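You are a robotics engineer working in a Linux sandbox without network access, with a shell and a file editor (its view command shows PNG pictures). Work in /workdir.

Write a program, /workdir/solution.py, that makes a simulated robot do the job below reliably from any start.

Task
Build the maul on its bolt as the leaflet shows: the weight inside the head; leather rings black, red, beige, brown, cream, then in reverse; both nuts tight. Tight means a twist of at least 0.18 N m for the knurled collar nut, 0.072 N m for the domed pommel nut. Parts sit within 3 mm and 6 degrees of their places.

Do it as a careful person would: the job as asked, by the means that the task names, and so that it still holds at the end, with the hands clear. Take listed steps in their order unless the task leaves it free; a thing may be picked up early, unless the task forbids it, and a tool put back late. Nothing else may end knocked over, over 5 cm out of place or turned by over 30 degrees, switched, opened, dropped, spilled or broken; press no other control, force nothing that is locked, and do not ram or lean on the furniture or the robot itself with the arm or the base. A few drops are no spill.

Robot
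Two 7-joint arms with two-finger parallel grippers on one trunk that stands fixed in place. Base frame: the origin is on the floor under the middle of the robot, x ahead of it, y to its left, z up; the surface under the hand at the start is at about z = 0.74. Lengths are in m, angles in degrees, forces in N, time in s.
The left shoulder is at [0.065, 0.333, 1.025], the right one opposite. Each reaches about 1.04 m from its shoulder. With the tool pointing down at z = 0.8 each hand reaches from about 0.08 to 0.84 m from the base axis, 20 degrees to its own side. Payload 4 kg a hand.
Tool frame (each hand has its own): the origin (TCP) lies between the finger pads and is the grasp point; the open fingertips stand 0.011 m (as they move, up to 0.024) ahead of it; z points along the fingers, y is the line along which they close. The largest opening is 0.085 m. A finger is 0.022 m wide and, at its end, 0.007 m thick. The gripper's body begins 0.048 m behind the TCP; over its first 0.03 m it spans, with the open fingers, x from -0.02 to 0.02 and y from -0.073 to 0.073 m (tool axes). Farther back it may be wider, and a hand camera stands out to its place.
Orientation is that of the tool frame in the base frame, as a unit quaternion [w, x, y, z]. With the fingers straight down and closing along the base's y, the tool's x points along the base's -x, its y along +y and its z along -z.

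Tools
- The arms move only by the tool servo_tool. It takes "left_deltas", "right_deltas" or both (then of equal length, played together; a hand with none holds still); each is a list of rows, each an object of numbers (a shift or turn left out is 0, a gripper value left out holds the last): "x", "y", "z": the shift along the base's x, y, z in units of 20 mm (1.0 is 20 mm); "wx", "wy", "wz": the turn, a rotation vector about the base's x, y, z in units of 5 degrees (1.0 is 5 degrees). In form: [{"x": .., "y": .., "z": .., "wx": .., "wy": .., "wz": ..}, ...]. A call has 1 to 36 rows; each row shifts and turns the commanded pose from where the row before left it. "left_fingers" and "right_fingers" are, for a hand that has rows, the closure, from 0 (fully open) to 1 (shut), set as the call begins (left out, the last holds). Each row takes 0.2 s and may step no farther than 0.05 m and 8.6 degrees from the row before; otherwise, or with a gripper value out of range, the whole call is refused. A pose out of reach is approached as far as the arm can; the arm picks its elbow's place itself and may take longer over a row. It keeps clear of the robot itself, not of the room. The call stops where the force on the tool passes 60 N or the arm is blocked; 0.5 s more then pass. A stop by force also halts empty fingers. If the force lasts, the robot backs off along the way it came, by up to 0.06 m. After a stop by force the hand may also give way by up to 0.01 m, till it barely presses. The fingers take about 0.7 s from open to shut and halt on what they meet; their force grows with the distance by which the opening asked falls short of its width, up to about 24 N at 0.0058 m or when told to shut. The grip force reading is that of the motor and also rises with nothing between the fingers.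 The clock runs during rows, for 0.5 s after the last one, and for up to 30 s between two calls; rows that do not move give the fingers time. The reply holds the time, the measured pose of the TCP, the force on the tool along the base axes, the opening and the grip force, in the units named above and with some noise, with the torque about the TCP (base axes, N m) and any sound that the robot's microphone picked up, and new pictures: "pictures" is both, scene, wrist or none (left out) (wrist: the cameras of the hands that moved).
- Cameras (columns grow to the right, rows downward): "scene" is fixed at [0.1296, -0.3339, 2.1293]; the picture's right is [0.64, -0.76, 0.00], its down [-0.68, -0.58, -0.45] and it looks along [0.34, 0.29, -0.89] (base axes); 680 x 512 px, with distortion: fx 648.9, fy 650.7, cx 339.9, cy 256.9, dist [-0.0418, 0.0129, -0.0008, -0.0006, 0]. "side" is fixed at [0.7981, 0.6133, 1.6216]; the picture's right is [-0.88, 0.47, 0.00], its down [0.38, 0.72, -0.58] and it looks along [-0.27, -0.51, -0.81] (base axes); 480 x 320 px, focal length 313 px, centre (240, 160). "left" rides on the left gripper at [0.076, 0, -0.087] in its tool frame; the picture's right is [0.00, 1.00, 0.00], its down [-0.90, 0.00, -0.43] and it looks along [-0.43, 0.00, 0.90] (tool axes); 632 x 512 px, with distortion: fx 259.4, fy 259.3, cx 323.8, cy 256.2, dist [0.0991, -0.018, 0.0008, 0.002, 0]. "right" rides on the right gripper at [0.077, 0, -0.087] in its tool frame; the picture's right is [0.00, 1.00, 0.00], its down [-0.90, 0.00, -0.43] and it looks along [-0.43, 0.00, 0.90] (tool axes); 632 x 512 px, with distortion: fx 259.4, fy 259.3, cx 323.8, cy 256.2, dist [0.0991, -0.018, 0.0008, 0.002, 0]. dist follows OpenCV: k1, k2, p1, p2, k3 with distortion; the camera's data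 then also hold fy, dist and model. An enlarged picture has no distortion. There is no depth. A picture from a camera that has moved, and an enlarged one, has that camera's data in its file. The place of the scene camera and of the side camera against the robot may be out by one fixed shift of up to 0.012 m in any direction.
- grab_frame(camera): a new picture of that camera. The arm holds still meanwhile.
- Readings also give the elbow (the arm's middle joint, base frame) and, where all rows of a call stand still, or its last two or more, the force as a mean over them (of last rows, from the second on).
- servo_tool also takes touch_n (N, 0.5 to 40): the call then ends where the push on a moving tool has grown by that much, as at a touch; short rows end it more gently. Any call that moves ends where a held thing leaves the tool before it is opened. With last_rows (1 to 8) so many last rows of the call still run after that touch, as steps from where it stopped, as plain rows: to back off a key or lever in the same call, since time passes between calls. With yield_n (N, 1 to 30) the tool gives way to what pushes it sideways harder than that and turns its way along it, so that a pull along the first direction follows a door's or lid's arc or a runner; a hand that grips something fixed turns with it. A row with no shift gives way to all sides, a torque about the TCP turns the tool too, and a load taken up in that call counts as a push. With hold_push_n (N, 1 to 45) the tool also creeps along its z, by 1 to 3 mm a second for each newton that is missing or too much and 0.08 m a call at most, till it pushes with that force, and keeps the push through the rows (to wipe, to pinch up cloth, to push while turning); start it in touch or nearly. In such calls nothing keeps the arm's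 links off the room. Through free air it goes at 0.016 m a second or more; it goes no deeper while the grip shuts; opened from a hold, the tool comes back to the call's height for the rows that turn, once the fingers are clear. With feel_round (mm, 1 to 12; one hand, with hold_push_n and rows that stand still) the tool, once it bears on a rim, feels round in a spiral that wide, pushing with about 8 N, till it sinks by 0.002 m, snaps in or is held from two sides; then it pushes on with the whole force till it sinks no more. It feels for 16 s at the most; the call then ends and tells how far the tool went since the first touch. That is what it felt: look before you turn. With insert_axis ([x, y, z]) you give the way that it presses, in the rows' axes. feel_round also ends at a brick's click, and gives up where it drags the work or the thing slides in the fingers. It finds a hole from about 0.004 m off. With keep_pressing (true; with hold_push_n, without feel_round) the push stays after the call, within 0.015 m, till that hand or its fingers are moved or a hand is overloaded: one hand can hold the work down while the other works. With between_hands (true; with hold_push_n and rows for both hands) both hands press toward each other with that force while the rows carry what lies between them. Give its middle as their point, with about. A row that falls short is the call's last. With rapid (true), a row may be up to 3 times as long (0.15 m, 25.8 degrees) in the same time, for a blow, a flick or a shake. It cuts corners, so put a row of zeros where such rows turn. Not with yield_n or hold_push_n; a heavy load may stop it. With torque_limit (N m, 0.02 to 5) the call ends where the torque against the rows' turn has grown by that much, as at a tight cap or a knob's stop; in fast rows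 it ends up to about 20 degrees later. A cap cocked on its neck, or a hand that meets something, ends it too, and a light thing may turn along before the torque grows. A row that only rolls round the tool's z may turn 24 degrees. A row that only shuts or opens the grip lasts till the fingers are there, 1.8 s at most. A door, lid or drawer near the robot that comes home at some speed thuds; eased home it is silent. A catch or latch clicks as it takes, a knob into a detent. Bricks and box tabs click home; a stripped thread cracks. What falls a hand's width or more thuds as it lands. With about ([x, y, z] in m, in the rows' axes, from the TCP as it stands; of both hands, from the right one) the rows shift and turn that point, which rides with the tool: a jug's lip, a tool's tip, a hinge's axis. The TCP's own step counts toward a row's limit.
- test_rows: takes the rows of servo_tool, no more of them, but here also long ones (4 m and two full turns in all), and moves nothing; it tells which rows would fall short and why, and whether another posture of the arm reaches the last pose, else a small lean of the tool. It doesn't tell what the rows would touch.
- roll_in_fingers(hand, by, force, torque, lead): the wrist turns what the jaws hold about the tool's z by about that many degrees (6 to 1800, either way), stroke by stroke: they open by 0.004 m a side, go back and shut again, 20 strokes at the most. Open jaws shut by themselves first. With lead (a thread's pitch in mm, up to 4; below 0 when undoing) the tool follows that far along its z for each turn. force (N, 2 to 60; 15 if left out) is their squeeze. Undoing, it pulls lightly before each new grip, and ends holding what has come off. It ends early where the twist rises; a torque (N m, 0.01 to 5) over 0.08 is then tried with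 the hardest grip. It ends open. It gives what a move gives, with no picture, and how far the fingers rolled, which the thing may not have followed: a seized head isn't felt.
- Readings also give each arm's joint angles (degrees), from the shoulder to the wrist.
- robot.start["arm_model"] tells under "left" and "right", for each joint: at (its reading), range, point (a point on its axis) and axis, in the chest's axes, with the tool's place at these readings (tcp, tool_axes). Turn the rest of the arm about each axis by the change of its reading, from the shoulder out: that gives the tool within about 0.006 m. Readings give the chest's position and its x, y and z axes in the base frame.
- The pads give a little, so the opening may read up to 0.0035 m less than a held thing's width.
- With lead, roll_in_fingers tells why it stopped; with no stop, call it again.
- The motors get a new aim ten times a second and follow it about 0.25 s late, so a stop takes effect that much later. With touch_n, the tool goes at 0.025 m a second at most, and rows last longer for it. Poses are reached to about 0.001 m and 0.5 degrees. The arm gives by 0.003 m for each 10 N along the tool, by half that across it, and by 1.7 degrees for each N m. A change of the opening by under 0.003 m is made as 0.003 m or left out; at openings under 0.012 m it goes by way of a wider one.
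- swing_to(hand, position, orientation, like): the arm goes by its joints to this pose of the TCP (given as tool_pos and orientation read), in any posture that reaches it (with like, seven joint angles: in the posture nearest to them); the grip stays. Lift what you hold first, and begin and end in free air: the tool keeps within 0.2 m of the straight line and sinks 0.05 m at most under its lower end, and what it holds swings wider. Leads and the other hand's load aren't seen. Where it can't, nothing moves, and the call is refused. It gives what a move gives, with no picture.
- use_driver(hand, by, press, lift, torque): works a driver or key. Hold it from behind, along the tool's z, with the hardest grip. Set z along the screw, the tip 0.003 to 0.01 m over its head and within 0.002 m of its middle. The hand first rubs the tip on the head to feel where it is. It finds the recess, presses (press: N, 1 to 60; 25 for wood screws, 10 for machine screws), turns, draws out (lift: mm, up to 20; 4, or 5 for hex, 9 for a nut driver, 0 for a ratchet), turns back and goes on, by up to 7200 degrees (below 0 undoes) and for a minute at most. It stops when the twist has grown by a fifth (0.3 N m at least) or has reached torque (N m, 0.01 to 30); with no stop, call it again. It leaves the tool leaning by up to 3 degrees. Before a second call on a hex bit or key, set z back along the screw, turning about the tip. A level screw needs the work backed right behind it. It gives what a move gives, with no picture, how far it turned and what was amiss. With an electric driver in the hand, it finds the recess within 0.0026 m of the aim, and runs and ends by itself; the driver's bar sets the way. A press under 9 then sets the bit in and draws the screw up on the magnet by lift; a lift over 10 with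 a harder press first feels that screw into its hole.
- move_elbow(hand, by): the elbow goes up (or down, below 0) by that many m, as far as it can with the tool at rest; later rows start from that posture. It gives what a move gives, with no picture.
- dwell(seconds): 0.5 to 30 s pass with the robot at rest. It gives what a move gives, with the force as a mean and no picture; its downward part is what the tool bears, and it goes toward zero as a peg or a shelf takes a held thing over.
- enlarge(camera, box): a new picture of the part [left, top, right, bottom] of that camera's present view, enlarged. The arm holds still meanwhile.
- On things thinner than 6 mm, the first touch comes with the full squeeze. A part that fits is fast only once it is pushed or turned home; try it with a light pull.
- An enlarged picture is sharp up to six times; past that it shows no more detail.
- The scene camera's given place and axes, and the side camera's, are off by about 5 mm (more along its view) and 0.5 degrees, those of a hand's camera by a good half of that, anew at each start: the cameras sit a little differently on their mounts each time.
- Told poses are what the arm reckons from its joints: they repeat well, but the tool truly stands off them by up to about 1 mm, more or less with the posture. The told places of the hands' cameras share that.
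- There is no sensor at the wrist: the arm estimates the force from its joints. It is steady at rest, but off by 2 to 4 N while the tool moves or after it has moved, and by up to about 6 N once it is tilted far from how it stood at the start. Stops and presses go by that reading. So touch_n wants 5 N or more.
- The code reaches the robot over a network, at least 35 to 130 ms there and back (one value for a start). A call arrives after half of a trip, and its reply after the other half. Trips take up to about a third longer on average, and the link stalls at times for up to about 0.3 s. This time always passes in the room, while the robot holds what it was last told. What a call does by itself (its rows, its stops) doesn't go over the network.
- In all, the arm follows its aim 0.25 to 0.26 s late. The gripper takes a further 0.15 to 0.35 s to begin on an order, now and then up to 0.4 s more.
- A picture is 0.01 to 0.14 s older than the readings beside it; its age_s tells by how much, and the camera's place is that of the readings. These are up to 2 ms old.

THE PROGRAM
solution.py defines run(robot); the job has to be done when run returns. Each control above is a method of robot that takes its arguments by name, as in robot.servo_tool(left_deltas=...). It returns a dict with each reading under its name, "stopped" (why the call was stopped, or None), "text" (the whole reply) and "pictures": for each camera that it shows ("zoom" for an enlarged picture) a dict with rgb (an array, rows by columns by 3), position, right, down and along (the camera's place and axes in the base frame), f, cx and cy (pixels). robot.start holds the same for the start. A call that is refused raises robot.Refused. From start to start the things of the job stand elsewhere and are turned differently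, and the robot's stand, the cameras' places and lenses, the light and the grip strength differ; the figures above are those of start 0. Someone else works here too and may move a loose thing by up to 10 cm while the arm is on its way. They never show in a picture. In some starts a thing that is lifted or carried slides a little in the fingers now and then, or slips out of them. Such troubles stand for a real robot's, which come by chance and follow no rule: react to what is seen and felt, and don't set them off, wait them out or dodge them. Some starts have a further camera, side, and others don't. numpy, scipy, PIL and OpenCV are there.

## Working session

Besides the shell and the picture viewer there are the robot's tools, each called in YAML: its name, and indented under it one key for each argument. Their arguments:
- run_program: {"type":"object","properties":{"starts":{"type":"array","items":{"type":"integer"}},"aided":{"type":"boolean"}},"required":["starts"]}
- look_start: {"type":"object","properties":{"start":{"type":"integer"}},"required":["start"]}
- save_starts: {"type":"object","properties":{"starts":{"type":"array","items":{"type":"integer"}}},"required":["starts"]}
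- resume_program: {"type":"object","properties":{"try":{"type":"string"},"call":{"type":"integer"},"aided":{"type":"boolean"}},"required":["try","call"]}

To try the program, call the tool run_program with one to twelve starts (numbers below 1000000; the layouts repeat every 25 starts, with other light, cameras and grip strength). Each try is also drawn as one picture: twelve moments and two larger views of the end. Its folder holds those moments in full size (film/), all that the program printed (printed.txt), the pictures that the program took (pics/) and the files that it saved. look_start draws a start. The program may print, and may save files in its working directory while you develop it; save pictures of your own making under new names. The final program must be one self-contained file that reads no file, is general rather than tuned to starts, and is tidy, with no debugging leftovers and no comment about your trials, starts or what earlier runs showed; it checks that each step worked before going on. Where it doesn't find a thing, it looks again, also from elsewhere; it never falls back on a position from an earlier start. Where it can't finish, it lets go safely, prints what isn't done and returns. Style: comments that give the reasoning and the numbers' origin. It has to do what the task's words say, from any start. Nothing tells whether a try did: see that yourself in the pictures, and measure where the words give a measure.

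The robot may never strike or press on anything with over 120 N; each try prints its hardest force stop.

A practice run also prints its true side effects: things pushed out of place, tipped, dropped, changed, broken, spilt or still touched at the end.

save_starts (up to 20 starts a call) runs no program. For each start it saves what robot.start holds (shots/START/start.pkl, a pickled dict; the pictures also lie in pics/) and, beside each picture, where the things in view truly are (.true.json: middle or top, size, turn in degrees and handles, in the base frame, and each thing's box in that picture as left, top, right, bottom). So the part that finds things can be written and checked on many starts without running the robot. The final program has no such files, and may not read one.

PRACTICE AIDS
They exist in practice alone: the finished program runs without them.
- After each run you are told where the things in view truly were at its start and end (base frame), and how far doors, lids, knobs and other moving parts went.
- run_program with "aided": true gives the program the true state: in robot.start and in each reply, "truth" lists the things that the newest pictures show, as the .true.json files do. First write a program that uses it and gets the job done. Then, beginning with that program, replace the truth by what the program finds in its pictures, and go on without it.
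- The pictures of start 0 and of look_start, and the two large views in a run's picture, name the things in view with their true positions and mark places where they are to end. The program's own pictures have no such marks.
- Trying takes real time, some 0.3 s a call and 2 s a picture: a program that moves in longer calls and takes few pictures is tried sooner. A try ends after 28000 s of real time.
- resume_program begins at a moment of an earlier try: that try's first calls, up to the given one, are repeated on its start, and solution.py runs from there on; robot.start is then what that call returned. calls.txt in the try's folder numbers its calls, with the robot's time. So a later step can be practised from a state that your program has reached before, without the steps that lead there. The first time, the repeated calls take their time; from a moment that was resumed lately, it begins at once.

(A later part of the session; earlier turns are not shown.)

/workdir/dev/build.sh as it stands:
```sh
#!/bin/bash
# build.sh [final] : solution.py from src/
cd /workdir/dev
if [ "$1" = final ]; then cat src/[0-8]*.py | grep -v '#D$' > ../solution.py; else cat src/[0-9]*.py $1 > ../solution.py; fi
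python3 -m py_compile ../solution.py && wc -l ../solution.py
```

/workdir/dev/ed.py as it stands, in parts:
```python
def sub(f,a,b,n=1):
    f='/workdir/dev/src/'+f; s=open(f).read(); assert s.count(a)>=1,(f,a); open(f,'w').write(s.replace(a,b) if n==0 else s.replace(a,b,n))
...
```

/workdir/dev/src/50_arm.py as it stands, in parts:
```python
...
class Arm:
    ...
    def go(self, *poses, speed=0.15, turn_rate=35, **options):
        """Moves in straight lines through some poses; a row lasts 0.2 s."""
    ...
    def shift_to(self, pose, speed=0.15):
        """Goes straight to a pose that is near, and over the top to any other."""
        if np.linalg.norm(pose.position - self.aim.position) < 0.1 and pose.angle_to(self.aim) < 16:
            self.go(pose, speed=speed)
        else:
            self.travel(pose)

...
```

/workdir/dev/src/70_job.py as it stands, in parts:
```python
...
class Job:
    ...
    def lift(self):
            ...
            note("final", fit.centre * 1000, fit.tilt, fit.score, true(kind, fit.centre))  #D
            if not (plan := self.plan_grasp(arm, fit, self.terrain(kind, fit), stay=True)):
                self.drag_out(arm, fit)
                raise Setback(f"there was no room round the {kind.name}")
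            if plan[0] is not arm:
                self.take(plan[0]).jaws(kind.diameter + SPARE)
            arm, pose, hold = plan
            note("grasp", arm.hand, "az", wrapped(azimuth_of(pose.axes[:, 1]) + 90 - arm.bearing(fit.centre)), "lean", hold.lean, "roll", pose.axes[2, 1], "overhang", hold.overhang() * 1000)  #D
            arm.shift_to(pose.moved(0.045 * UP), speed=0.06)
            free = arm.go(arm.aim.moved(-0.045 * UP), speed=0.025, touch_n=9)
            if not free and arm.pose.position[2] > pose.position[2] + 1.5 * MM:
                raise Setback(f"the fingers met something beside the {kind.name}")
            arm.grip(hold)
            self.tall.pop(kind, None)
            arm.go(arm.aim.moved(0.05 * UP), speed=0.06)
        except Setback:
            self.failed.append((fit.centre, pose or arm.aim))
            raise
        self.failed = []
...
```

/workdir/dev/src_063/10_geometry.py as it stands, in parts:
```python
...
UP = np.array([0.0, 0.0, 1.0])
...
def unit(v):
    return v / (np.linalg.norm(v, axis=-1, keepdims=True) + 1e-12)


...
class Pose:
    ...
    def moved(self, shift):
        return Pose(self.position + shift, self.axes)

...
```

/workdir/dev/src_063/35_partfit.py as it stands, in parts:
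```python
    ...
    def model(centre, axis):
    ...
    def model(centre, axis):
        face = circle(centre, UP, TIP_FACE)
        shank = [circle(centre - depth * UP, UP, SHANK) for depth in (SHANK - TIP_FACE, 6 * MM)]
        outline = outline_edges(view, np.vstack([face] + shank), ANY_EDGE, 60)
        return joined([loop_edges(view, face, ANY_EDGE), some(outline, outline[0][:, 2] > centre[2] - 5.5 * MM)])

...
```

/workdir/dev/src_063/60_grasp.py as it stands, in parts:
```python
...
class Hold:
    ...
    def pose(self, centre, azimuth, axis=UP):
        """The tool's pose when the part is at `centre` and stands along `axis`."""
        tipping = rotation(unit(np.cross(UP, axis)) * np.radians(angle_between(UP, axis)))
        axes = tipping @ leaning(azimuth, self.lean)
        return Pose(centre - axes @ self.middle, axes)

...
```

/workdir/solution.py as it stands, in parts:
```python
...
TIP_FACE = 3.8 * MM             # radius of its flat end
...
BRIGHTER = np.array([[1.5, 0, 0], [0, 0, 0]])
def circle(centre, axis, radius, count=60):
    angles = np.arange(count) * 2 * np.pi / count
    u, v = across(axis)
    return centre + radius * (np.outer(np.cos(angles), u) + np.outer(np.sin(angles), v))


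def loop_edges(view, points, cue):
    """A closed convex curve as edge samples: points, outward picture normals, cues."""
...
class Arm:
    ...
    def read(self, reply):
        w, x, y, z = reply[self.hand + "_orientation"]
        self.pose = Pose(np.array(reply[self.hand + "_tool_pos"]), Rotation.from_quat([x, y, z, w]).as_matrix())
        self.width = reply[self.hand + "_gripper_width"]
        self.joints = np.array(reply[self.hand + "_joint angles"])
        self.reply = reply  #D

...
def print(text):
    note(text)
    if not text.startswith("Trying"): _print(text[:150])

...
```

```bash
cd /workdir; cat dev/src/60_grasp.py
```

```text
# --------------------------------------------------------------------------- grasps

SPARE = 10 * MM         # the jaws open this much wider than a part
LOW_THINGS = MAT + 22 * MM      # no part but the head and the weight stands higher, even propped
STEEPEST = 58           # the most lean with which the arms reach the bolt and stand a part on the table


def block(x, y, z, spacing):
    """A grid of points that fills a box given in mm, and its mirror image in y."""
    sides = [np.linspace(low, high, int((high - low) / spacing) + 2) for low, high in (x, y, z)]
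    points = np.array(list(itertools.product(*sides))) * MM
    return np.vstack([points, points * [1, -1, 1]])


@functools.cache
def hand_shape(width):
    """The hand as points in the tool frame: the pads, and all the rest. The sizes are the
    task's where it gives them, else as one hand's camera shows the other hand."""
    y, tip = width / 2 / MM, fingertip(width) / MM
    pads = block((-11, 11), (y, y + 7), (tip - 38, tip), 3.5)
    rest = np.vstack([
        block((-7.5, 7.5), (y + 7, y + 14), (tip - 45, tip - 14), 6),       # backs of the fingers
        block((-14, 14), (y, y + 31), (tip - 62, tip - 45), 9),             # links
        block((-20, 20), (0, min(y + 45, 73)), (-90, -48), 11),             # palm and knuckles
        block((-38, 38), (0, 38), (-140, -100), 13),                        # motor
        block((-55, -35), (0, 14), (-123, -85), 11),                        # box on its back
        block((65, 87), (0, 13), (-118, -87), 9), block((87, 99), (0, 13), (-112, -104), 9),    # camera
        block((-45, 78), (0, 50), (-171, -139), 16),                        # housing on the wrist
        block((-47, 47), (0, 47), (-330, -171), 24)])                       # wrist
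    return pads, rest


@dataclass
class Hold:
    """How a part sits in the fingers: its middle, and the tool's lean against its axis."""
    kind: Kind
    middle: np.ndarray      # tool frame
    lean: float

    @classmethod
    def planned(cls, kind, lean, depth, shy=0.0):
        """The hold with the pads' lowest corner `depth` under the part's middle.

        The hand leans so that the bolt, once through the part, passes in front of palm and
        camera. A leaning pad points down with a corner, and that corner goes beside the part's
        widest place; a steeper pad is nearly flat below and takes the part nearer its middle.
        With `shy`, the pads slide back along their front edge and reach that much less far
        past the part's axis, as they must to keep off the table when it lies on its side.
        """
        hold, way = cls(kind, np.zeros(3), lean), np.sign(lean)
        inward = (1 + 9 * max(0.0, 1 - abs(lean) / 30)) * MM + shy
        depth += shy * np.tan(np.radians(abs(lean)))
        corner = np.array([-0.011 * way, 0, fingertip(kind.diameter)])
        hold.middle = corner + way * inward * hold.frame[:, 0] + depth * hold.frame[:, 2]
        return hold

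    @property
    def frame(self):
        """The part's axes in the tool frame: ahead, left, up."""
        return leaning(0, self.lean).T

    def pose(self, centre, azimuth, axis=UP):
        """The tool's pose when the part is at `centre` and stands along `axis`."""
        tipping = rotation(unit(np.cross(UP, axis)) * np.radians(angle_between(UP, axis)))
        axes = tipping @ leaning(azimuth, self.lean)
        return Pose(centre - axes @ self.middle, axes)

    def overhang(self, on_side=False):
        """How far the pads reach below the part when it stands, or when it lies on its side."""
        ahead, _, up = ((hand_shape(self.kind.diameter)[0] - self.middle) @ self.frame).T
        return (np.sign(self.lean) * ahead).max() - self.kind.radius if on_side else -up.min() - self.kind.height / 2

    def clears_bolt(self, seat, gap=4 * MM):
        """Whether the part can be carried down to its seat with a gap between bolt and hand,
        and at a lean with which the arms reach the bolt."""
        local = (hand_shape(self.kind.diameter)[1] - self.middle) @ self.frame
        beside = local[local[:, 2] < BOLT_TIP - seat + 1.5 * gap]
        return 27 < self.lean < STEEPEST and self.overhang() < 6 * MM and np.all(np.hypot(*beside.T[:2]) > SHANK + gap)


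def holds_for(kind, seat, on_side):
    """The holds worth trying, each with a cost. Those that don't clear the bolt cost more,
    since the part must then be set down and taken again; so do those that cover less of it."""
    deepest = 7 * MM if kind.height < 8 * MM else min(kind.height / 2 - 1.5 * MM, 6.5 * MM if kind.dome else 4.5 * MM)
    options = []
    for lean in (38, 50, 20, 0, -20, -35, -45):
        for less in np.arange(0, 9.1 * MM if on_side else deepest + 1.1 * MM, MM):
            hold = Hold.planned(kind, lean, deepest, shy=less) if on_side else Hold.planned(kind, lean, deepest - less)
            cost = (0 if hold.clears_bolt(seat, 9 * MM) else 3) + 0.5 * (lean == 50) + 0.3 * less / MM
            options.append((cost, hold))
    if on_side:
        # Where no hand can lean along the part, it is taken from above and carried to where one can.
        for lean, past_axis in itertools.product((90, 110, 70), (8 * MM, 5 * MM, 3 * MM)):
            middle = np.array([0, 0, fingertip(kind.diameter) - past_axis])
            options.append((7 - 0.3 * past_axis / MM, Hold(kind, middle, lean)))
    return options


def hold_on_bolt(kind, seat):
    """The hold for a part that is on the bolt: the pads clear of the part below, at the least lean that will do."""
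    holds = [Hold.planned(kind, lean, min(kind.height / 2 - 2 * MM, 6.5 * MM)) for lean in (38, 42, 46, 50)]
    return next((hold for hold in holds if hold.clears_bolt(seat, 8 * MM)), holds[-1])


class Terrain:
    """The height of everything on the table, for a hand that comes straight down."""

    def __init__(self, bench, things, posts):
        heights = np.where(things, LOW_THINGS, bench.floor)
        # Wall, leaflet and other furniture. On the robot's side the table merely ends.
        upright = bench.fixed & (bench.points[..., 0] > 0.33)
        heights[upright] = CRUISE - 0.06
        # The leaflet stands just behind the jig and leans back by 30 degrees, as triangulated.
        slope = LOW_THINGS + np.cumsum(upright, axis=0) * CELL / np.tan(np.radians(30))
        heights = np.minimum(heights, np.where(bench.within(bench.bolt, 0.33), slope, np.inf)).astype(np.float32)
        for place, radius, top in posts:
            under = bench.within(place, radius)
            heights[under] = np.maximum(heights[under], top)
        self.cells = bench.cells
        self.near, self.wide = (cv2.dilate(heights, disc(margin)) for margin in (2.5 * MM, 8 * MM))

    def lets_slide(self, body, shift):
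        """Whether a body can slide that way without meeting a step. It may be touching one
        to begin with, so the map's blur is taken off its size."""
        middle = body.mean(axis=0)
        core = body - 7 * MM * unit(body - middle)
        swept = np.vstack([core + share * shift for share in np.linspace(0.2, 1.2, 11)])
        return np.all(self.near[self.cells(swept)] < body[:, 2].min() + 4 * MM)

    def crowding(self, pose, width):
        """0 with 8 mm of room all round the hand, 1 with less round the pads, None if it won't fit."""
        crowded = False
        for opening in (width + SPARE, width):
            pads, rest = (pose.to_base(points) for points in hand_shape(opening))
            cells = self.cells(pads)
            if np.any(pads[:, 2] < self.near[cells] + 0.8 * MM):
                return None
            if np.any(rest[:, 2] < self.wide[self.cells(rest)] + 3 * MM):
                return None
            crowded |= np.any(pads[:, 2] < self.wide[cells])
        return float(crowded)


def choose_pose(arm, holds, centre, tops, terrain, extra_cost=lambda pose: 0):
    """The cheapest pose that is free and in reach, with its hold, that has the part's middle
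    at `centre` and its top toward one of the directions `tops`."""
    kind, bearing = holds[0][1].kind, arm.bearing(centre)
    options = []
    for (cost, hold), top, turn in itertools.product(holds, tops, range(0, 360, 15)):
        # Counting from the tilt's direction brings in the poses whose jaws close level.
        pose = hold.pose(centre, turn + (azimuth_of(top) if angle_between(top, UP) > 1 else bearing), top)
        jaw_line = pose.axes[:, 1]
        if pose.axes[2, 2] < -0.5 and abs(jaw_line[2]) < 0.55:      # up to 60 degrees of lean, 33 of roll
            sideways = wrapped(azimuth_of(jaw_line) + 90 - bearing)
            options.append((cost + (sideways / 90) ** 2 + 3 * abs(jaw_line[2]) + extra_cost(pose), pose, hold))
    queue = [(cost, number, False, pose, hold) for number, (cost, pose, hold) in enumerate(options) if cost < np.inf]
    heapq.heapify(queue)
    out_of_reach = []
    while queue and len(out_of_reach) < 60:
        cost, number, checked, pose, hold = heapq.heappop(queue)
        if any(np.allclose(pose.axes, axes) for axes in out_of_reach):
            continue
        if checked:
            if arm.reaches(pose):
                return pose, hold
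            out_of_reach.append(pose.axes)
        elif (crowding := terrain.crowding(pose, kind.diameter)) is not None:
            heapq.heappush(queue, (cost + 0.8 * crowding, number, True, pose, hold))
    return None


def measure_hold(view, tool, hold, tilt_play):
    """Refits a held part in a picture. Returns the hold as seen, and the fit's score."""
    kind = hold.kind
    model = part_edges(view, kind, ANY_EDGE)
    # Seen from above, a dome shows no tilt; and a part slides down the pads rather than up.
    leans = [hold.lean] if kind.dome else hold.lean + np.array([0, -1.5, 1.5]) * tilt_play
    guesses = [Fit(tool.to_base(hold.middle - sag * hold.frame[:, 2]), tool.axes @ leaning(0, lean)[2])
               for lean in leans for sag in (0, 3 * MM)]
    fits = [fit_edges(view, model, guess, [2 * MM, 2 * MM, 1 * MM], 0.1 if kind.dome else tilt_play, 1.5 * MM)
            for guess in guesses]
    # The hold as it was is given up only for a clearly better one.
    fit = max(fits, key=lambda fit: fit.score + 0.02 * (fit is fits[0]))
    x, y, z = fit.axis @ tool.axes
    askew = abs(y) > np.sin(np.radians(6))      # pads that lie flat on a part leave it no tilt this way
    return Hold(kind, tool.to_tool(fit.centre), np.degrees(np.arctan2(x, -z))), 0 if askew else fit.score
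```

```bash
cd /workdir/dev; cp -r src src_067; python3 - <<'E'
from ed import *
sub("70_job.py", """            arm.shift_to(pose.moved(0.045 * UP), speed=0.06)
            free = arm.go(arm.aim.moved(-0.045 * UP), speed=0.025, touch_n=9)
""", """            # The way down is square to the jaws' line, or a finger would land on the rim of a propped part.
            back = 0.045 * unit(UP - pose.axes[2, 1] * pose.axes[:, 1])
            arm.shift_to(pose.moved(back), speed=0.06)
            free = arm.go(arm.aim.moved(-back), speed=0.025, touch_n=9)
""")
E
cat ed.py | head -20; cat res.sh; cat x7.py; grep -n "back = 0.045" src/70_job.py; cd ..; dev/res.sh 067_start30920 2 x7.py
```

```text
def sub(f,a,b,n=1):
    f='/workdir/dev/src/'+f; s=open(f).read(); assert s.count(a)>=1,(f,a); open(f,'w').write(s.replace(a,b) if n==0 else s.replace(a,b,n))
def between(f,a,b,new):
    f='/workdir/dev/src/'+f; s=open(f).read(); i=s.index(a); j=s.index(b,i+1) if b else len(s); open(f,'w').write(s[:i]+new+s[j:])
#!/bin/bash
# res.sh RUN STEP [tail] : build for resuming at a step; prints the call number
cd /workdir/dev
n=$(printf %02d $2)
(echo; echo "CK='/workdir/runs/$1/ck_${n}_step.bin'"; cat ${3:-x2.py}) > /tmp/tail.py
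./build.sh /tmp/tail.py
t=$(grep "^checkpoint $2 step" ../runs/$1/log.txt | awk '{print $NF}')
awk -v t=$t '$2<=t+0.05{c=$0} END{print "call", c}' ../runs/$1/calls.txt

def run(robot):
    job, extra = restore(robot, open(CK, "rb").read())
    job.thread_left = 0; job.tight = False
    for a in job.arms: a.read(robot.start); a.aim = a.pose
    try:
        job.mount()
    except Unfinished as e: print(str(e))
335:            back = 0.045 * unit(UP - pose.axes[2, 1] * pose.axes[:, 1])
1906 ../solution.py
call 130 200.8 s servo_tool
```

```bash
cd /workdir/runs; grep -h "^grasp" 067_*/log.txt 063_*/log.txt 054_*/log.txt | awk '{r=$8<0?-$8:$8; b=int(r*20)/20; c[b]++} END{for(k in c) print k, c[k]}' | sort -n; grep -c "met something" 067_*/log.txt 063_*/log.txt 054_*/log.txt 050_*/log.txt| grep -v ":0"; grep -B3 "met something" 063_*/log.txt 054_*/log.txt 050_*/log.txt | grep -E "grasp|met" | cut -c1-150
```

```text
0 611
0.05 5
0.1 1
0.15 16
0.2 11
0.25 14
0.3 3
0.5 1
067_start30920/log.txt:2
054_start13520/log.txt:2
054_start13520/log.txt-grasp left az -11.6 lean 50 roll 0.274 overhang -21.5
054_start13520/log.txt:Trying again: the fingers met something beside the nylon head.
054_start13520/log.txt-grasp left az 19.5 lean 50 roll 0.291 overhang -21.5
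054_start13520/log.txt:Trying again: the fingers met something beside the nylon head.grep: 050_*/log.txt: No such file or directory
grep: 050_*/log.txt: No such file or directory
```

resume_program:
  try: "067_start30920"
  call: 130

```text
start 30920: the program ran to its end; ended at 258 s after 33 calls; force stops 0; side effects: none; picture: runs/068_start30920/film.png
truly, at the start (base frame, m): brass head plate middle [0.632, 0.208, 0.759], turned -92.0 degrees; nylon head middle [0.743, 0.26, 0.772], turned -62.0 degrees; brass head plate middle [0.72, 0.126, 0.759], turned -92.0 degrees; steel weight middle [0.697, 0.041, 0.774], turned -170.0 degrees; black leather ring middle [0.378, -0.332, 0.745], turned -14.0 degrees; red leather ring middle [0.391, 0.241, 0.745], turned -81.0 degrees; beige leather ring middle [0.685, -0.276, 0.753], turned -19.0 degrees; brown leather ring middle [0.605, 0.066, 0.753], turned 42.0 degrees; cream leather ring middle [0.596, -0.404, 0.753], turned 157.0 degrees; cream leather ring middle [0.421, 0.045, 0.745], turned 56.0 degrees; brown leather ring middle [0.35, -0.446, 0.745], turned 17.0 degrees; beige leather ring middle [0.68, -0.411, 0.753], turned 147.0 degrees; red leather ring middle [0.524, -0.291, 0.753], turned -31.0 degrees; black leather ring middle [0.527, 0.019, 0.753], turned 5.0 degrees; butt washer middle [0.625, -0.465, 0.758], turned -90.0 degrees; knurled collar nut middle [0.568, 0.195, 0.754], turned 141.0 degrees
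truly, at the end (base frame, m): brass head plate middle [0.632, 0.208, 0.759], turned -92.0 degrees; nylon head middle [0.625, -0.121, 0.796], turned -85.0 degrees; brass head plate middle [0.626, -0.12, 0.767], turned -115.0 degrees; steel weight middle [0.625, -0.12, 0.796], turned 176.0 degrees; black leather ring middle [0.378, -0.332, 0.745], turned -14.0 degrees; red leather ring middle [0.391, 0.241, 0.745], turned -81.0 degrees; beige leather ring middle [0.685, -0.276, 0.753], turned -19.0 degrees; brown leather ring middle [0.605, 0.066, 0.753], turned 42.0 degrees; cream leather ring middle [0.596, -0.404, 0.753], turned 157.0 degrees; cream leather ring middle [0.421, 0.045, 0.745], turned 56.0 degrees; brown leather ring middle [0.35, -0.446, 0.745], turned 17.0 degrees; beige leather ring middle [0.68, -0.411, 0.753], turned 147.0 degrees; red leather ring middle [0.524, -0.291, 0.753], turned -31.0 degrees; black leather ring middle [0.527, 0.019, 0.753], turned 5.0 degrees; butt washer middle [0.625, -0.465, 0.758], turned -90.0 degrees; knurled collar nut middle [0.568, 0.195, 0.754], turned 141.0 degrees
```

```bash
cd /workdir; cut -c1-170 runs/068_start30920/log.txt | head -12; cat dev/src/30_vision.py
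```

```text
identify nylon head [743.6 259.4 772.5] 17.0 0.682  colour [54.2 21.3 12.1]
closer [743.3 259.5 772.4] 16.9 0.75 
closer [743.5 259.6 772.4] 16.9 0.69 
  foot 739.4 740.0
final [743.5 259.6 772.4] 16.9 0.69 
grasp left az -10.6 lean 50 roll 0.282 overhang -21.5
in hand [-0.4 0.0 0.3] 49.9 0.727 w 0.0514 
line up [0.0 0.0 -0.0] 49.8 0.717 tip [0.1 -0.2 -0.0] 0.887
  lowered 976.5 short 0 F [-0.6 -0.1 -1.3] 
  lowered 869.0 short 0 F [-0.2 -0.3 -2.1] 
  lowered 861.0 short 0 F [-0.2 0.2 -1.7] 
  lowered 850.6 short 0 F [-0.2 -0.1 -1.6] 


# --------------------------------------------------------------------------- pictures

def tone(rgb):
    """Colours as log brightness, redness log(R/G) and blueness log(B/G).

    The green table and the blue mats happen to share one redness, in light and in shade,
    and every part is redder than that; so redness outlines the parts. The added 8 counts
    keep the grain of dark pixels from passing for colour.
    """
    red, green, blue = np.moveaxis(np.log(rgb + 8), -1, 0)
    return np.stack([green, red - green, blue - green], axis=-1)


class View:
    """A hand camera's picture, with the camera's place and lens."""

    def __init__(self, picture):
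        self.axes = np.array([picture["right"], picture["down"], picture["along"]], float)
        self.eye = np.array(picture["position"])
        self.focal = np.array([picture["f"], picture.get("fy", picture["f"])])
        self.middle = np.array([picture["cx"], picture["cy"]])
        self.lens = picture.get("dist")
        self.rgb = cv2.GaussianBlur(picture["rgb"].astype(np.float32), (0, 0), 0.8)

    def project(self, points):
        local = (points - self.eye) @ self.axes.T
        flat = local[..., :2] / np.maximum(local[..., 2:], 1e-3)
        if self.lens is not None:
            k1, k2, p1, p2 = self.lens[:4]
            x, y = flat[..., 0], flat[..., 1]
            r2 = np.minimum(x * x + y * y, 3.0)     # the polynomial folds back outside the picture
            gain = 1 + k1 * r2 + k2 * r2 * r2
            flat = np.stack([x * gain + 2 * p1 * x * y + p2 * (r2 + 2 * x * x),
                             y * gain + 2 * p2 * x * y + p1 * (r2 + 2 * y * y)], axis=-1)
        return flat * self.focal + self.middle

    def sample(self, pixels, image=None):
        """Values at a 2-D array of pixel positions; NaN outside the picture."""
        pixels = pixels.astype(np.float32)
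        return cv2.remap(self.rgb if image is None else image, pixels[..., 0], pixels[..., 1],
                         cv2.INTER_LINEAR, borderValue=(np.nan,) * 4)

    def pixels_per_metre(self, point):
        return self.focal[0] / ((point - self.eye) @ self.axes[2])


# What counts as an edge, as weights on the step (inner side less outer side) in brightness,
# redness and blueness. The first row counts in that direction only, the second in either.
ANY_EDGE = np.array([[0, 0, 0], [1, 1.5, 1]])
REDDER = np.array([[0, 2.5, 0], [0, 0, 0]])
REDDER_OR_SHADED = np.array([[0, 2.5, 0], [0.7, 0, 0]])
BRIGHTER = np.array([[1.5, 0, 0], [0, 0, 0]])


def circle(centre, axis, radius, count=60):
    angles = np.arange(count) * 2 * np.pi / count
    u, v = across(axis)
    return centre + radius * (np.outer(np.cos(angles), u) + np.outer(np.sin(angles), v))


def loop_edges(view, points, cue):
    """A closed convex curve as edge samples: points, outward picture normals, cues."""
    pixels = view.project(points)
    tangent = unit(np.roll(pixels, -1, axis=0) - np.roll(pixels, 1, axis=0))
    normals = tangent[:, ::-1] * [1, -1]
    if np.sum(normals * (pixels - pixels.mean(axis=0))) < 0:
        normals = -normals
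    return points, normals, np.tile(cue, (len(points), 1, 1))


def outline_edges(view, points, cue, count=90):
    """Evenly spaced edge samples on the outline of the points' convex hull."""
    pixels = view.project(points)
    hull = cv2.convexHull(pixels.astype(np.float32), returnPoints=False)[:, 0]
    hull = np.append(hull, hull[0])
    length = np.append(0, np.cumsum(np.linalg.norm(np.diff(pixels[hull], axis=0), axis=1)))
    steps = np.arange(count) * length[-1] / count
    return loop_edges(view, np.stack([np.interp(steps, length, c) for c in points[hull].T], 1), cue)


def some(edges, keep):
    return tuple(column[keep] for column in edges)


def joined(groups):
    return tuple(np.concatenate(column) for column in zip(*groups))


def steps_along(view, pixels, normals, cues, reach):
    """Every edge that the picture shows along each normal: its distance and its clearness."""
    distance = np.arange(-reach - 2, reach + 3)
    profile = view.sample(pixels[:, None] + normals[:, None] * distance[:, None])
    # Edges are placed by plain counts: in logarithms the blur would shift them to the dark side.
    slope = np.nan_to_num(np.linalg.norm(profile[:, :-2] - profile[:, 2:], axis=2))
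    before, peak, after = slope[:, :-2], slope[:, 1:-1], slope[:, 2:]
    is_peak = (peak >= before) & (peak > after)
    fraction = is_peak * 0.5 * (after - before) / np.maximum(2 * peak - before - after, 1e-6)
    tones = tone(profile)
    step = np.nan_to_num(tones[:, :-4] - tones[:, 4:])
    strength = np.hypot(np.maximum(np.sum(step * cues[:, None, 0], axis=2), 0),
                        np.linalg.norm(step * cues[:, None, 1], axis=2))
    # A step of 12 % counts half; the grain is about 3 %, a real rim 25 % and more.
    return distance[2:-2] + fraction, is_peak * strength ** 2 / (strength ** 2 + 0.12 ** 2)


@dataclass
class Fit:
    centre: np.ndarray
    axis: np.ndarray
    score: float = 0.0      # the share of the model's edges that the picture shows
    eye: np.ndarray = None  # where the picture was taken

    @property
    def tilt(self):
        return angle_between(self.axis, UP)


def fit_edges(view, model, guess, play, tilt_play, reach, finest=1.0):
    """Moves a model from a guessed pose until its edges lie on the picture's.

    model(centre, axis) gives edge samples. play (m, along the base axes) and tilt_play
    (degrees) say how far the guess may be out; reach (m) is how far edges are sought at
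    first. The search narrows round by round, down to `finest` pixels, so that the two
    edges of a chamfer first act as one and are then told apart.
    """
    centre, axis = guess.centre.copy(), guess.axis.copy()
    stiffness = 1 / np.append(np.ones(3) * play, [np.radians(tilt_play)] * 3) ** 2
    finest = max(finest, 0.18 * MM * view.pixels_per_metre(centre))     # knurls are that ragged
    widest = max(reach * view.pixels_per_metre(centre), finest)
    rounds = 2 + int(2 * np.log2(widest / finest))
    for width in np.append(np.geomspace(widest, finest, rounds), finest):
        points, normals, cues = model(centre, axis)
        pixels = view.project(points)
        distance, clearness = steps_along(view, pixels, normals, cues, int(2.5 * width) + 1)
        moves = [np.eye(3)[i] for i in range(3)] + [np.cross(e, points - centre) for e in np.eye(3)]
        slope = np.stack([np.sum((view.project(points + 1e-5 * move) - pixels) * normals, 1) / 1e-5
                          for move in moves], axis=1)
        to_guess = np.append(guess.centre - centre, np.cross(axis, guess.axis))
        change = np.zeros(6)
        for _ in range(4):
            pull = clearness * np.exp(-0.5 * ((distance - (slope @ change)[:, None]) / width) ** 2)
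            total = pull.sum(axis=1)
            target = (pull * distance).sum(axis=1) / (total + 1e-9)
            # Neighbouring samples err together, so all of them weigh as a dozen.
            weight = total / (total + 0.3) * 12 / len(points) / width ** 2
            change = np.linalg.solve((slope.T * weight) @ slope + np.diag(stiffness),
                                     (slope.T * weight) @ target + stiffness * to_guess)
        centre, axis = centre + change[:3], rotation(change[3:]) @ axis
    return Fit(centre, axis, pull.max(axis=1).mean(), view.eye)


def camera_offset(view, tool):
    """Where the camera truly sits, less its told place, along the picture's axes.

    The told place is out by some 3 mm. The open fingertips are always in view and their
    size is given by the task, so their outline shows the error.
    """
    tip, corner = fingertip(FULL_OPEN), 3.5 * MM
    arc = np.linspace(0, np.pi / 2, 7)
    half = [(0.011 - corner * (1 - np.cos(a)), tip - corner * (1 - np.sin(a))) for a in arc]
    half.append((0.011, tip - 0.03))
    pads = [np.array([[s * x, side * (FULL_OPEN / 2 + y), z] for x, z in half for s in (1, -1)
                      for y in (0, 6.5 * MM)]) for side in (1, -1)]

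    def fingertips(centre, _):
        edges = joined([outline_edges(view, centre + pad @ tool.axes.T, REDDER, 200) for pad in pads])
        return some(edges, (edges[0] - centre) @ tool.axes[:, 2] > tip - 0.009)

    guesses = [Fit(tool.position + depth * view.axes[2], UP) for depth in np.arange(-6, 7, 3) * MM]
    fit = max((fit_edges(view, fingertips, guess, 5 * MM, 0.01, reach)
               for guess in guesses for reach in (4 * MM, 1.5 * MM)), key=lambda fit: fit.score)
    return view.axes @ (tool.position - fit.centre), fit.score
```

```bash
cd /workdir; cat dev/src/35_partfit.py dev/src/40_bench.py
```

```text
def part_edges(view, kind, outline_cue):
    """The model of a part for fit_edges: its outline, and the rims of a face that shows."""
    def model(centre, axis):
        groups = [outline_edges(view, kind.body(centre, axis), outline_cue)]
        to_eye = unit(view.eye - centre)
        side = np.sign(axis @ to_eye)
        out, half, bore = side * axis, kind.height / 2, kind.hole / 2
        face_shows = unit(view.eye - centre - half * out) @ out > 0.15
        if kind.dome:
            # The near side of the rim where the skirt meets the dome.
            rim = circle(centre + (half - kind.dome) * axis, axis, kind.radius - 0.2 * MM)
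            facing = np.sum(unit(rim - rim.mean(axis=0)) * unit(view.eye - rim), axis=1) > 0.05
            groups.append(some(loop_edges(view, rim, ANY_EDGE), facing))
        if face_shows and not (kind.dome and side > 0):
            for r, z in ((kind.radius - BEVEL, half), (bore + kind.funnel, half), (bore, half - kind.funnel)):
                groups.append(loop_edges(view, circle(centre + z * out, axis, r, 45), ANY_EDGE))
            if not kind.dome:
                # The far end of the bore, as much of it as is seen through the near end.
                far = circle(centre - (half - kind.funnel) * out, axis, bore, 45)
                sight = view.eye - far
                through = far + sight * (2 * (half - kind.funnel) / (sight @ out))[:, None]
                seen = np.linalg.norm(through - centre - (half - kind.funnel) * out, axis=1) < bore - 0.4 * MM
                groups.append(some(loop_edges(view, far, ANY_EDGE), seen))
        return joined(groups)
    return model


def table_cue(kind):
    return REDDER_OR_SHADED if kind.mirror else REDDER


def best_fit(view, model, guesses, play, tilt_play, reach):
    return max((fit_edges(view, model, guess, play, tilt_play, reach) for guess in guesses),
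               key=lambda fit: fit.score)


def along_ray(eye, point, z):
    """The point at height z that an eye sees in line with the given one."""
    return eye + (point - eye) * (z - eye[2]) / (point[2] - eye[2])


def crossing(first, second):
    """The point on one fit's line of sight that is nearest to another's."""
    ray, other = first.centre - first.eye, second.centre - second.eye
    normal = np.cross(other, np.cross(ray, other))
    return first.eye + ray * ((second.eye - first.eye) @ normal) / (ray @ normal)


def fit_upturned(view, kind, spot, floors):
    """The pose of a domed part that rests on its dome, or None. The outline is much
    the same either way up, so it is the mouth of the hole that decides."""
    def mouth(centre, axis):
        return loop_edges(view, circle(centre - kind.height / 2 * axis, axis, (kind.hole + kind.funnel) / 2), ANY_EDGE)

    model = part_edges(view, kind, REDDER)
    guess = Fit(along_ray(view.eye, spot, np.mean(floors) + kind.height / 2), -UP)
    rough = fit_edges(view, model, guess, [0.01, 0.01, 0.004], 10, 4 * MM, 2.5)
    guesses = [Fit(along_ray(view.eye, rough.centre, z + kind.low_point(rough.tilt)), rough.axis) for z in floors]
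    fit = best_fit(view, model, guesses, [3 * MM, 3 * MM, 0.8 * MM], 5, 0.7 * MM)
    hole = fit_edges(view, mouth, fit, 0.5 * MM, 1, 0.7 * MM, 2)
    # Outline and mouth must both be well over half there; a glint can pass for one of them only.
    return fit if fit.score + hole.score > 1.15 and fit.tilt > UPTURNED else None


def fit_loose_part(view, kind, spot, floors, tilted_like=None):
    """The pose of a part that shows at `spot`, however it lies: flat, propped or on its side.

    floors are the heights on which it may rest. With tilted_like, an axis known from an
    earlier picture, only that tilt and none at all are tried.
    """
    model = part_edges(view, kind, table_cue(kind))
    if kind.dome and (upturned := fit_upturned(view, kind, spot, floors)):
        return upturned
    axes = [UP] if tilted_like is None else [UP, tilted_like]
    if tilted_like is None:
        for tilt, count in [(22, 6), (50, 6), (90, 12)]:
            circuit = 180 if tilt == 90 and not kind.dome else 360
            axes += [rotation(np.radians(tilt) * heading(a)) @ UP for a in np.arange(count) * circuit / count]
    rough = []
    for axis in axes:
        tilt = angle_between(axis, UP)
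        centre = along_ray(view.eye, spot, np.mean(floors) + kind.low_point(tilt))
        # On a long part that lies, the spot may be anywhere along it.
        shifts = (0, -0.012, 0.012) if tilt > 60 and kind.height > kind.diameter and tilted_like is None else (0,)
        tilt_play = 10 if rough else 0.3        # the first guess is the flat one, and stays flat
        rough += [fit_edges(view, model, Fit(centre + shift * axis, axis), [0.01, 0.01, 0.004], tilt_play, 4 * MM, 2.5)
                  for shift in shifts]

    def on_each_floor(fit):
        return [Fit(along_ray(view.eye, fit.centre, z + kind.low_point(fit.tilt)), fit.axis) for z in floors]

    play = [3 * MM, 3 * MM, 0.8 * MM]
    flat = best_fit(view, model, on_each_floor(rough[0]), play, 0.3, 0.7 * MM)
    likely = sorted(rough[1:], key=lambda fit: -fit.score)[:4]
    free = best_fit(view, model, [g for fit in likely for g in on_each_floor(fit)], play, 5, 0.7 * MM)
    if kind is WEIGHT and free.tilt > LYING:
        # Its flanks mirror the table, so the fit may have settled on the shadow's edge beside one.
        aside = 1.5 * MM * unit(np.cross(free.axis, UP))
        free = best_fit(view, model, [Fit(free.centre + n * aside, free.axis) for n in (0, 1, -1)], play, 5, 0.7 * MM)
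    if not kind.dome and free.axis[2] < 0:
        free.axis = -free.axis      # both ends are alike
    # Two more freedoms always fit a little better; and nothing here props a part by under 5 degrees.
    # A dome hides its tilt, and is too tall to be propped by less than 12.
    propped = free.tilt > (12 if kind.dome else 5) and free.score > flat.score + 0.02
    return free if propped else Fit(flat.centre, UP, flat.score, view.eye)


def refit_loose_part(view, kind, fit):
    """A part's pose in a picture from elsewhere. The first picture left open what it lies on,
    so it is sought at each level along that picture's line of sight."""
    return max((fit_loose_part(view, kind, along_ray(fit.eye, fit.centre, z + kind.low_point(fit.tilt)), [z], fit.axis)
                for z in (TABLE, MAT, MAT + BLOCK)), key=lambda fit: fit.score)


def fit_bolt_tip(view, guess, reach):
    """The bolt's flat end, which mirrors the ceiling and so is a bright disc from above.
    It is sought within reach of the guess, at the guess's height."""
    step = 0.25 * MM
    span = np.arange(-reach - 6 * MM, reach + 6 * MM, step)
    plane = guess + np.stack(np.meshgrid(span, span, [0], indexing="ij"), axis=-1)[:, :, 0]
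    light = np.log(np.nan_to_num(view.sample(view.project(plane))[..., 1]) + 8)
    # The disc must outshine its chamfer on every side, which the hexagon's corners don't.
    inside = cv2.blur(light, (17, 17))
    rim = cv2.blur(light, (3, 3))
    shifts = np.round(circle(np.zeros(3), UP, (TIP_FACE + 0.6 * MM) / step, 16)[:, :2]).astype(int)
    contrast = np.mean([np.clip(inside - np.roll(rim, shift, (0, 1)), -0.1, 0.1) for shift in shifts], axis=0)
    contrast -= np.sqrt(np.maximum(cv2.blur(light ** 2, (17, 17)) - inside ** 2, 0))
    contrast[np.linalg.norm(plane - guess, axis=2) > reach] = -np.inf
    guesses = [Fit(plane[cell], UP) for cell in peaks(contrast, 9, -1)[:5]]
    return best_fit(view, lambda centre, axis: loop_edges(view, circle(centre, axis, TIP_FACE), BRIGHTER),
                    guesses, [0.002, 0.002, 1e-5], 0.01, 0.5 * MM)


def peaks(image, size, least):
    """The cells that top all within `size` cells and reach `least`, highest first."""
    top = (image >= ndimage.maximum_filter(image, 2 * size + 1)) & (image > least)
    return sorted(zip(*np.nonzero(top)), key=lambda cell: -image[cell])


def refit_bolt_tip(view, guess):
    """The bolt's end near a known place, by its edges alone: with a hand above it, it is dark."""
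    def model(centre, axis):
        face = circle(centre, UP, TIP_FACE)
        shank = [circle(centre - depth * UP, UP, SHANK) for depth in (SHANK - TIP_FACE, 6 * MM)]
        outline = outline_edges(view, np.vstack([face] + shank), ANY_EDGE, 60)
        return joined([loop_edges(view, face, ANY_EDGE), some(outline, outline[0][:, 2] > centre[2] - 5.5 * MM)])

    guesses = [Fit(point, UP) for point in np.vstack([guess, circle(guess, UP, 1.3 * MM, 6)])]
    return best_fit(view, model, guesses, [0.002, 0.002, 1e-5], 0.01, 0.5 * MM)


# --------------------------------------------------------------------------- the table top

CELL = 2 * MM


def disc(radius, inner=-1.0):
    span = np.arange(-round(radius / CELL), round(radius / CELL) + 1) * CELL
    distance = np.hypot(*np.meshgrid(span, span))
    return ((distance <= radius + 1e-6) & (distance > inner)).astype(np.uint8)


def opened(mask, kernel):
    """What is left of a mask where the kernel fits into it."""
    return cv2.morphologyEx(mask.astype(np.uint8), cv2.MORPH_OPEN, kernel) > 0


def mean_over(image, kernel):
    return cv2.filter2D(image.astype(np.float32), -1, kernel / kernel.sum())


class Bench:
    """A map of the table from above, renewed wherever a wide picture shows it."""

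    CORNER = np.array([0.10, -0.90])    # with SHAPE: all that the hands can reach
    SHAPE = (520, 850)

    def __init__(self):
        self.points = np.dstack([*(np.indices(self.SHAPE) * CELL + self.CORNER[:, None, None]),
                                 np.full(self.SHAPE, MAT)])
        self.slant = np.full(self.SHAPE, 90.0)          # how obliquely each cell was seen
        self.colour = np.zeros(self.SHAPE + (3,))       # its tone less the table's
        self.fresh = np.zeros(self.SHAPE, bool)         # seen in the newest picture
        self.bolt = None

    def cells(self, points):
        index = np.round((points[..., :2] - self.CORNER) / CELL).astype(int)
        return tuple(np.moveaxis(np.clip(index, 0, np.array(self.SHAPE) - 1), -1, 0))

    def within(self, point, radius):
        return np.linalg.norm(self.points[..., :2] - point[:2], axis=2) < radius

    def covered(self, points, margin):
        """The cells under the convex hull of some points."""
        mask = np.zeros(self.SHAPE, np.uint8)
        corners = np.stack(self.cells(points), axis=1)[:, ::-1].astype(np.int32)
        cv2.fillConvexPoly(mask, cv2.convexHull(corners), 1)
        return cv2.dilate(mask, disc(margin)) > 0

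    def hidden_by(self, view, points):
        """The cells that a body covers in a picture."""
        return self.covered(np.array([along_ray(view.eye, p, MAT) for p in points]), 4 * MM)

    def update(self, view):
        colour = tone(view.sample(view.project(self.points)))
        sight = self.points - view.eye
        slant = np.degrees(np.arccos(-sight[..., 2] / np.linalg.norm(sight, axis=2)))
        right, down, depth = np.moveaxis(sight @ view.axes.T, -1, 0)
        # The open fingers fill the picture below its middle, but for the gap between them.
        clear = (down < 0.1 * depth) | ((abs(right) < 0.29 * depth) & (down < 0.6 * depth))
        seen = clear & (slant < 60) & np.isfinite(colour[..., 0])
        if self.bolt is not None:
            stack = [circle(at_height(self.bolt, z), UP, r, 12) for z, r in
                     ((BOLT_HEAD, 0.027), (BOLT_HEAD + 0.064, 0.027), (BOLT_TIP + 0.012, 0.018))]
            seen &= ~self.hidden_by(view, np.vstack(stack))
        # Table and mats fill most of what lies under the camera and are the least red of it.
        under = seen & (slant < 42)
        redness = np.percentile(colour[under, 1], 25)
        bare = seen & (colour[..., 1] < redness + 0.05)
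        blueness = np.percentile(colour[bare & under, 2], 12)
        # Brightness is taken against the bare surface nearby, which lies in the same shade.
        weight = cv2.GaussianBlur(bare.astype(np.float32), (0, 0), 0.03 / CELL) + 1e-3
        light = cv2.GaussianBlur(np.where(bare, colour[..., 0], 0), (0, 0), 0.03 / CELL)
        colour[..., 0] -= (light + 1e-3 * np.median(colour[bare, 0])) / weight
        colour[..., 1:] -= (redness, blueness)
        self.fresh = seen & (slant < np.maximum(self.slant, 42))
        self.colour[self.fresh], self.slant[self.fresh] = colour[self.fresh], slant[self.fresh]
        self.classify()

    def classify(self):
        seen = self.slant < 90
        thing = seen & (self.colour[..., 1] > 0.075)    # half-way from the table to plain grey
        bare = seen & ~thing
        nearest = ndimage.distance_transform_edt(~bare, return_distances=False, return_indices=True)
        on_mat = cv2.medianBlur((self.colour[..., 2] > 0.11).astype(np.uint8)[tuple(nearest)], 5)
        self.floor = np.where(on_mat, MAT, TABLE)
        # Holes are filled; then the mats' brown edges, which are mere lines, are wiped away.
        labels, _ = ndimage.label(~thing)
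        thing |= (np.bincount(labels.ravel()) < 0.03 ** 2 / CELL ** 2)[labels]
        self.thing = self.blobs = opened(thing, disc(4.5 * MM))
        # What is wider than any part, or was never seen, is wall, leaflet, other furniture or the jig.
        square = np.ones((int(0.075 / CELL),) * 2, np.uint8)
        self.fixed = opened(self.thing | ~seen, square)
        if self.bolt is not None:
            self.floor[self.jig] = JIG_TOP
            self.fixed &= ~self.within(self.bolt, 0.12)
            unlike_jig = np.linalg.norm((self.colour - self.jig_colour) * [0.7, 2, 2], axis=2) > 0.25
            self.thing = opened(self.blobs & (unlike_jig | ~self.jig), disc(4.5 * MM))

    def find_jig(self):
        """The middle of the jig: a dark grey plate some 0.11 m square, with bare table round it."""
        grey = self.blobs & (self.colour[..., 0] < 0.1) & (self.colour[..., 1] < 0.35)
        likeness = mean_over(grey, disc(0.062)) - mean_over(self.blobs | self.fixed, disc(0.115, 0.09))
        found = peaks(likeness, 10, 0.35)
        return self.points[found[0]] if found else None

    def place_jig(self, bolt):
        """Notes the bolt's place and the rectangle of the plate around it, without parts that touch it."""
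        core = self.within(bolt, 0.05)
        plate = opened(core | (self.blobs & self.within(bolt, 0.095)), disc(0.04))
        corners = cv2.boxPoints(cv2.minAreaRect(self.points[plate | core][:, :2].astype(np.float32)))
        self.jig = self.covered(corners, 2 * MM)
        self.jig_colour = np.median(self.colour[self.jig], axis=0)
        self.bolt = bolt
        self.classify()

    def floors(self, spot, kind):
        """The heights on which a part at this spot may rest. The thin parts come on blocks."""
        heights = list(np.unique(self.floor[self.within(spot, max(kind.radius, kind.height / 2) + 8 * MM)]))
        return heights + [MAT + BLOCK] * (kind.height < BLOCK and MAT in heights)

    def colour_at(self, spot, kind):
        """The colour of whatever lies at a spot, leaving out where this kind has its hole."""
        face = disc(0.8 * kind.radius, 0.5 * kind.hole + 2 * MM)
        cells = self.cells(spot[:2] + (np.argwhere(face) - len(face) // 2) * CELL)
        colours = self.colour[cells]
        return np.median(colours[colours[:, 1] >= min(0.075, colours[:, 1].max())], axis=0)

    def sightings(self, kind, hint):
        """Blobs that may be a part of this kind, likeliest first. The hint is where it was last, if known."""
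        loose = self.thing & ~self.fixed & ~self.within(self.bolt, 0.028)
        r = kind.radius
        roundness = mean_over(loose, disc(r)) - mean_over(self.thing, disc(1.9 * r, 1.4 * r))
        found = []
        for cell in peaks(cv2.GaussianBlur(roundness, (0, 0), 1.5), 6, 0.25):
            colour = self.colour_at(self.points[cell], kind)
            cost = kind.colour_cost(colour)
            if cost < 10:
                # A colour that suits another kind better counts double.
                cost += cost - min(other.colour_cost(colour) for other in ORDER)
                if hint is not None and apart(hint, self.points[cell]) < 0.035:
                    cost /= 3
                found.append((cost + 10 * (1 - roundness[cell]), self.points[cell]))
        return [point for _, point in sorted(found, key=lambda item: item[0])]
```

```bash
cd /workdir; dev/build.sh final; awk 'length>120' solution.py; grep -nE "note\(|checkpoint|keep_truth|truth|#D|open\(|pickle|start[0-9]|TODO|trial|earlier run" solution.py; python3 - <<'E'
import ast, re, collections
src=open('/workdir/solution.py').read(); tree=ast.parse(src)
words=collections.Counter()
for n in ast.walk(tree):
    if isinstance(n,ast.Name) and isinstance(n.ctx,ast.Load): words[n.id]+=1
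    if isinstance(n,ast.Attribute) and isinstance(n.ctx,ast.Load): words[n.attr]+=1
for n in ast.walk(tree):
    if isinstance(n,(ast.FunctionDef,ast.ClassDef)) and not words[n.name] and not n.name.startswith('__'): print('unused def',n.name)
    if isinstance(n,ast.Attribute) and isinstance(n.ctx,ast.Store) and not words[n.attr]: print('unused attr',n.attr)
    if isinstance(n,(ast.Import,ast.ImportFrom)):
        for a in n.names:
            if not words[a.asname or a.name]: print('unused import',a.name)
for n in tree.body:
    if isinstance(n,ast.Assign):
        for t in ast.walk(n):
            if isinstance(t,ast.Name) and isinstance(t.ctx,ast.Store) and not words[t.id]: print('unused const',t.id)
for f in ast.walk(tree):
    if isinstance(f,ast.FunctionDef):
        st={x.id for x in ast.walk(f) if isinstance(x,ast.Name) and isinstance(x.ctx,ast.Store)}|{a.arg for a in f.args.args}
        ld={x.id for x in ast.walk(f) if isinstance(x,ast.Name) and isinstance(x.ctx,ast.Load)}
        u=st-ld-{'_','self','cls'}
        if u: print('unused local',f.name,u)
import builtins
defined={x.id for x in ast.walk(tree) if isinstance(x,ast.Name) and isinstance(x.ctx,ast.Store)}|{x.arg for x in ast.walk(tree) if isinstance(x,ast.arg)}|{x.name for x in ast.walk(tree) if isinstance(x,(ast.FunctionDef,ast.ClassDef,ast.ExceptHandler))}|{a.asname or a.name for x in ast.walk(tree) if isinstance(x,(ast.Import,ast.ImportFrom)) for a in x.names}|set(dir(builtins))
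print('undefined',{x.id for x in ast.walk(tree) if isinstance(x,ast.Name) and x.id not in defined})
E
tail -32 solution.py; grep -n -A3 "^$" solution.py | awk -F'[:-]' '{print}' | head -0; python3 - <<'E'
import re
s=open('/workdir/solution.py').read()
print('triple blanks',len(re.findall(r'\n\n\n\n',s)),'trailing ws',len(re.findall(r' +\n',s)))
E
md5sum solution.py; cp solution.py dev/final_069.py
```

```text
1814 ../solution.py
unused def run
unused local model {'axis'}
undefined set()
        for _ in range(3):
            try:
                self.clear_hands()
                for arm in self.arms:
                    self.park(arm)
                return
            except (Setback, self.robot.Refused) as trouble:
                print(f"While standing back: {trouble}.")
        for arm in self.arms:
            if arm.load:        # no place was found for it, so it goes onto whatever is under the hand
                kind, arm.load = arm.load.kind, None
                arm.go(arm.aim.at_height(TABLE), speed=0.025, touch_n=7)
                arm.jaws(kind.diameter + SPARE)
                arm.go(arm.aim.at_least(CRUISE))

    def build(self):
        self.survey()
        for kind in (HEAD, WEIGHT):     # the map has no heights, and these two stand in the hand's way
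            self.find(kind)
        while self.step < len(ORDER):
            self.mount()
            self.step += 1


def run(robot):
    job = Job(robot)
    try:
        job.build()
        print("The maul is built and both nuts are tight.")
    except (Unfinished, Setback, robot.Refused) as trouble:
        print(f"Stopped: {trouble}. Not done: {', '.join(kind.name for kind in ORDER[job.step:])}.")
    job.stand_back()
triple blanks 0 trailing ws 0
0829dd98ca8df3c7986d809bb21c36ca  solution.py
```

```bash
cd /workdir/dev; python3 - <<'E'
from ed import *
sub("35_partfit.py", """    def model(centre, axis):
        face = circle(centre, UP, TIP_FACE)""", """    def model(centre, _):
        face = circle(centre, UP, TIP_FACE)""")
sub("35_partfit.py", "lambda centre, axis: loop_edges(view, circle(centre, UP, TIP_FACE), BRIGHTER)", "lambda centre, _: loop_edges(view, circle(centre, UP, TIP_FACE), BRIGHTER)")
E
cd ..; dev/build.sh final; cp solution.py dev/final_069.py; md5sum solution.py; grep -c "" solution.py; grep -n "note(\|checkpoint" solution.py
```

```text
1814 ../solution.py
864110deb68eb7accef279005dfcb036  solution.py
1814Traceback (most recent call last):
  File "<stdin>", line 5, in <module>
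  File "/workdir/dev/ed.py", line 2, in sub
    f='/workdir/dev/src/'+f; s=open(f).read(); assert s.count(a)>=1,(f,a); open(f,'w').write(s.replace(a,b) if n==0 else s.replace(a,b,n))
                                                      ^^^^^^^^^^^^^
AssertionError: ('/workdir/dev/src/35_partfit.py', 'lambda centre, axis: loop_edges(view, circle(centre, UP, TIP_FACE), BRIGHTER)')
```

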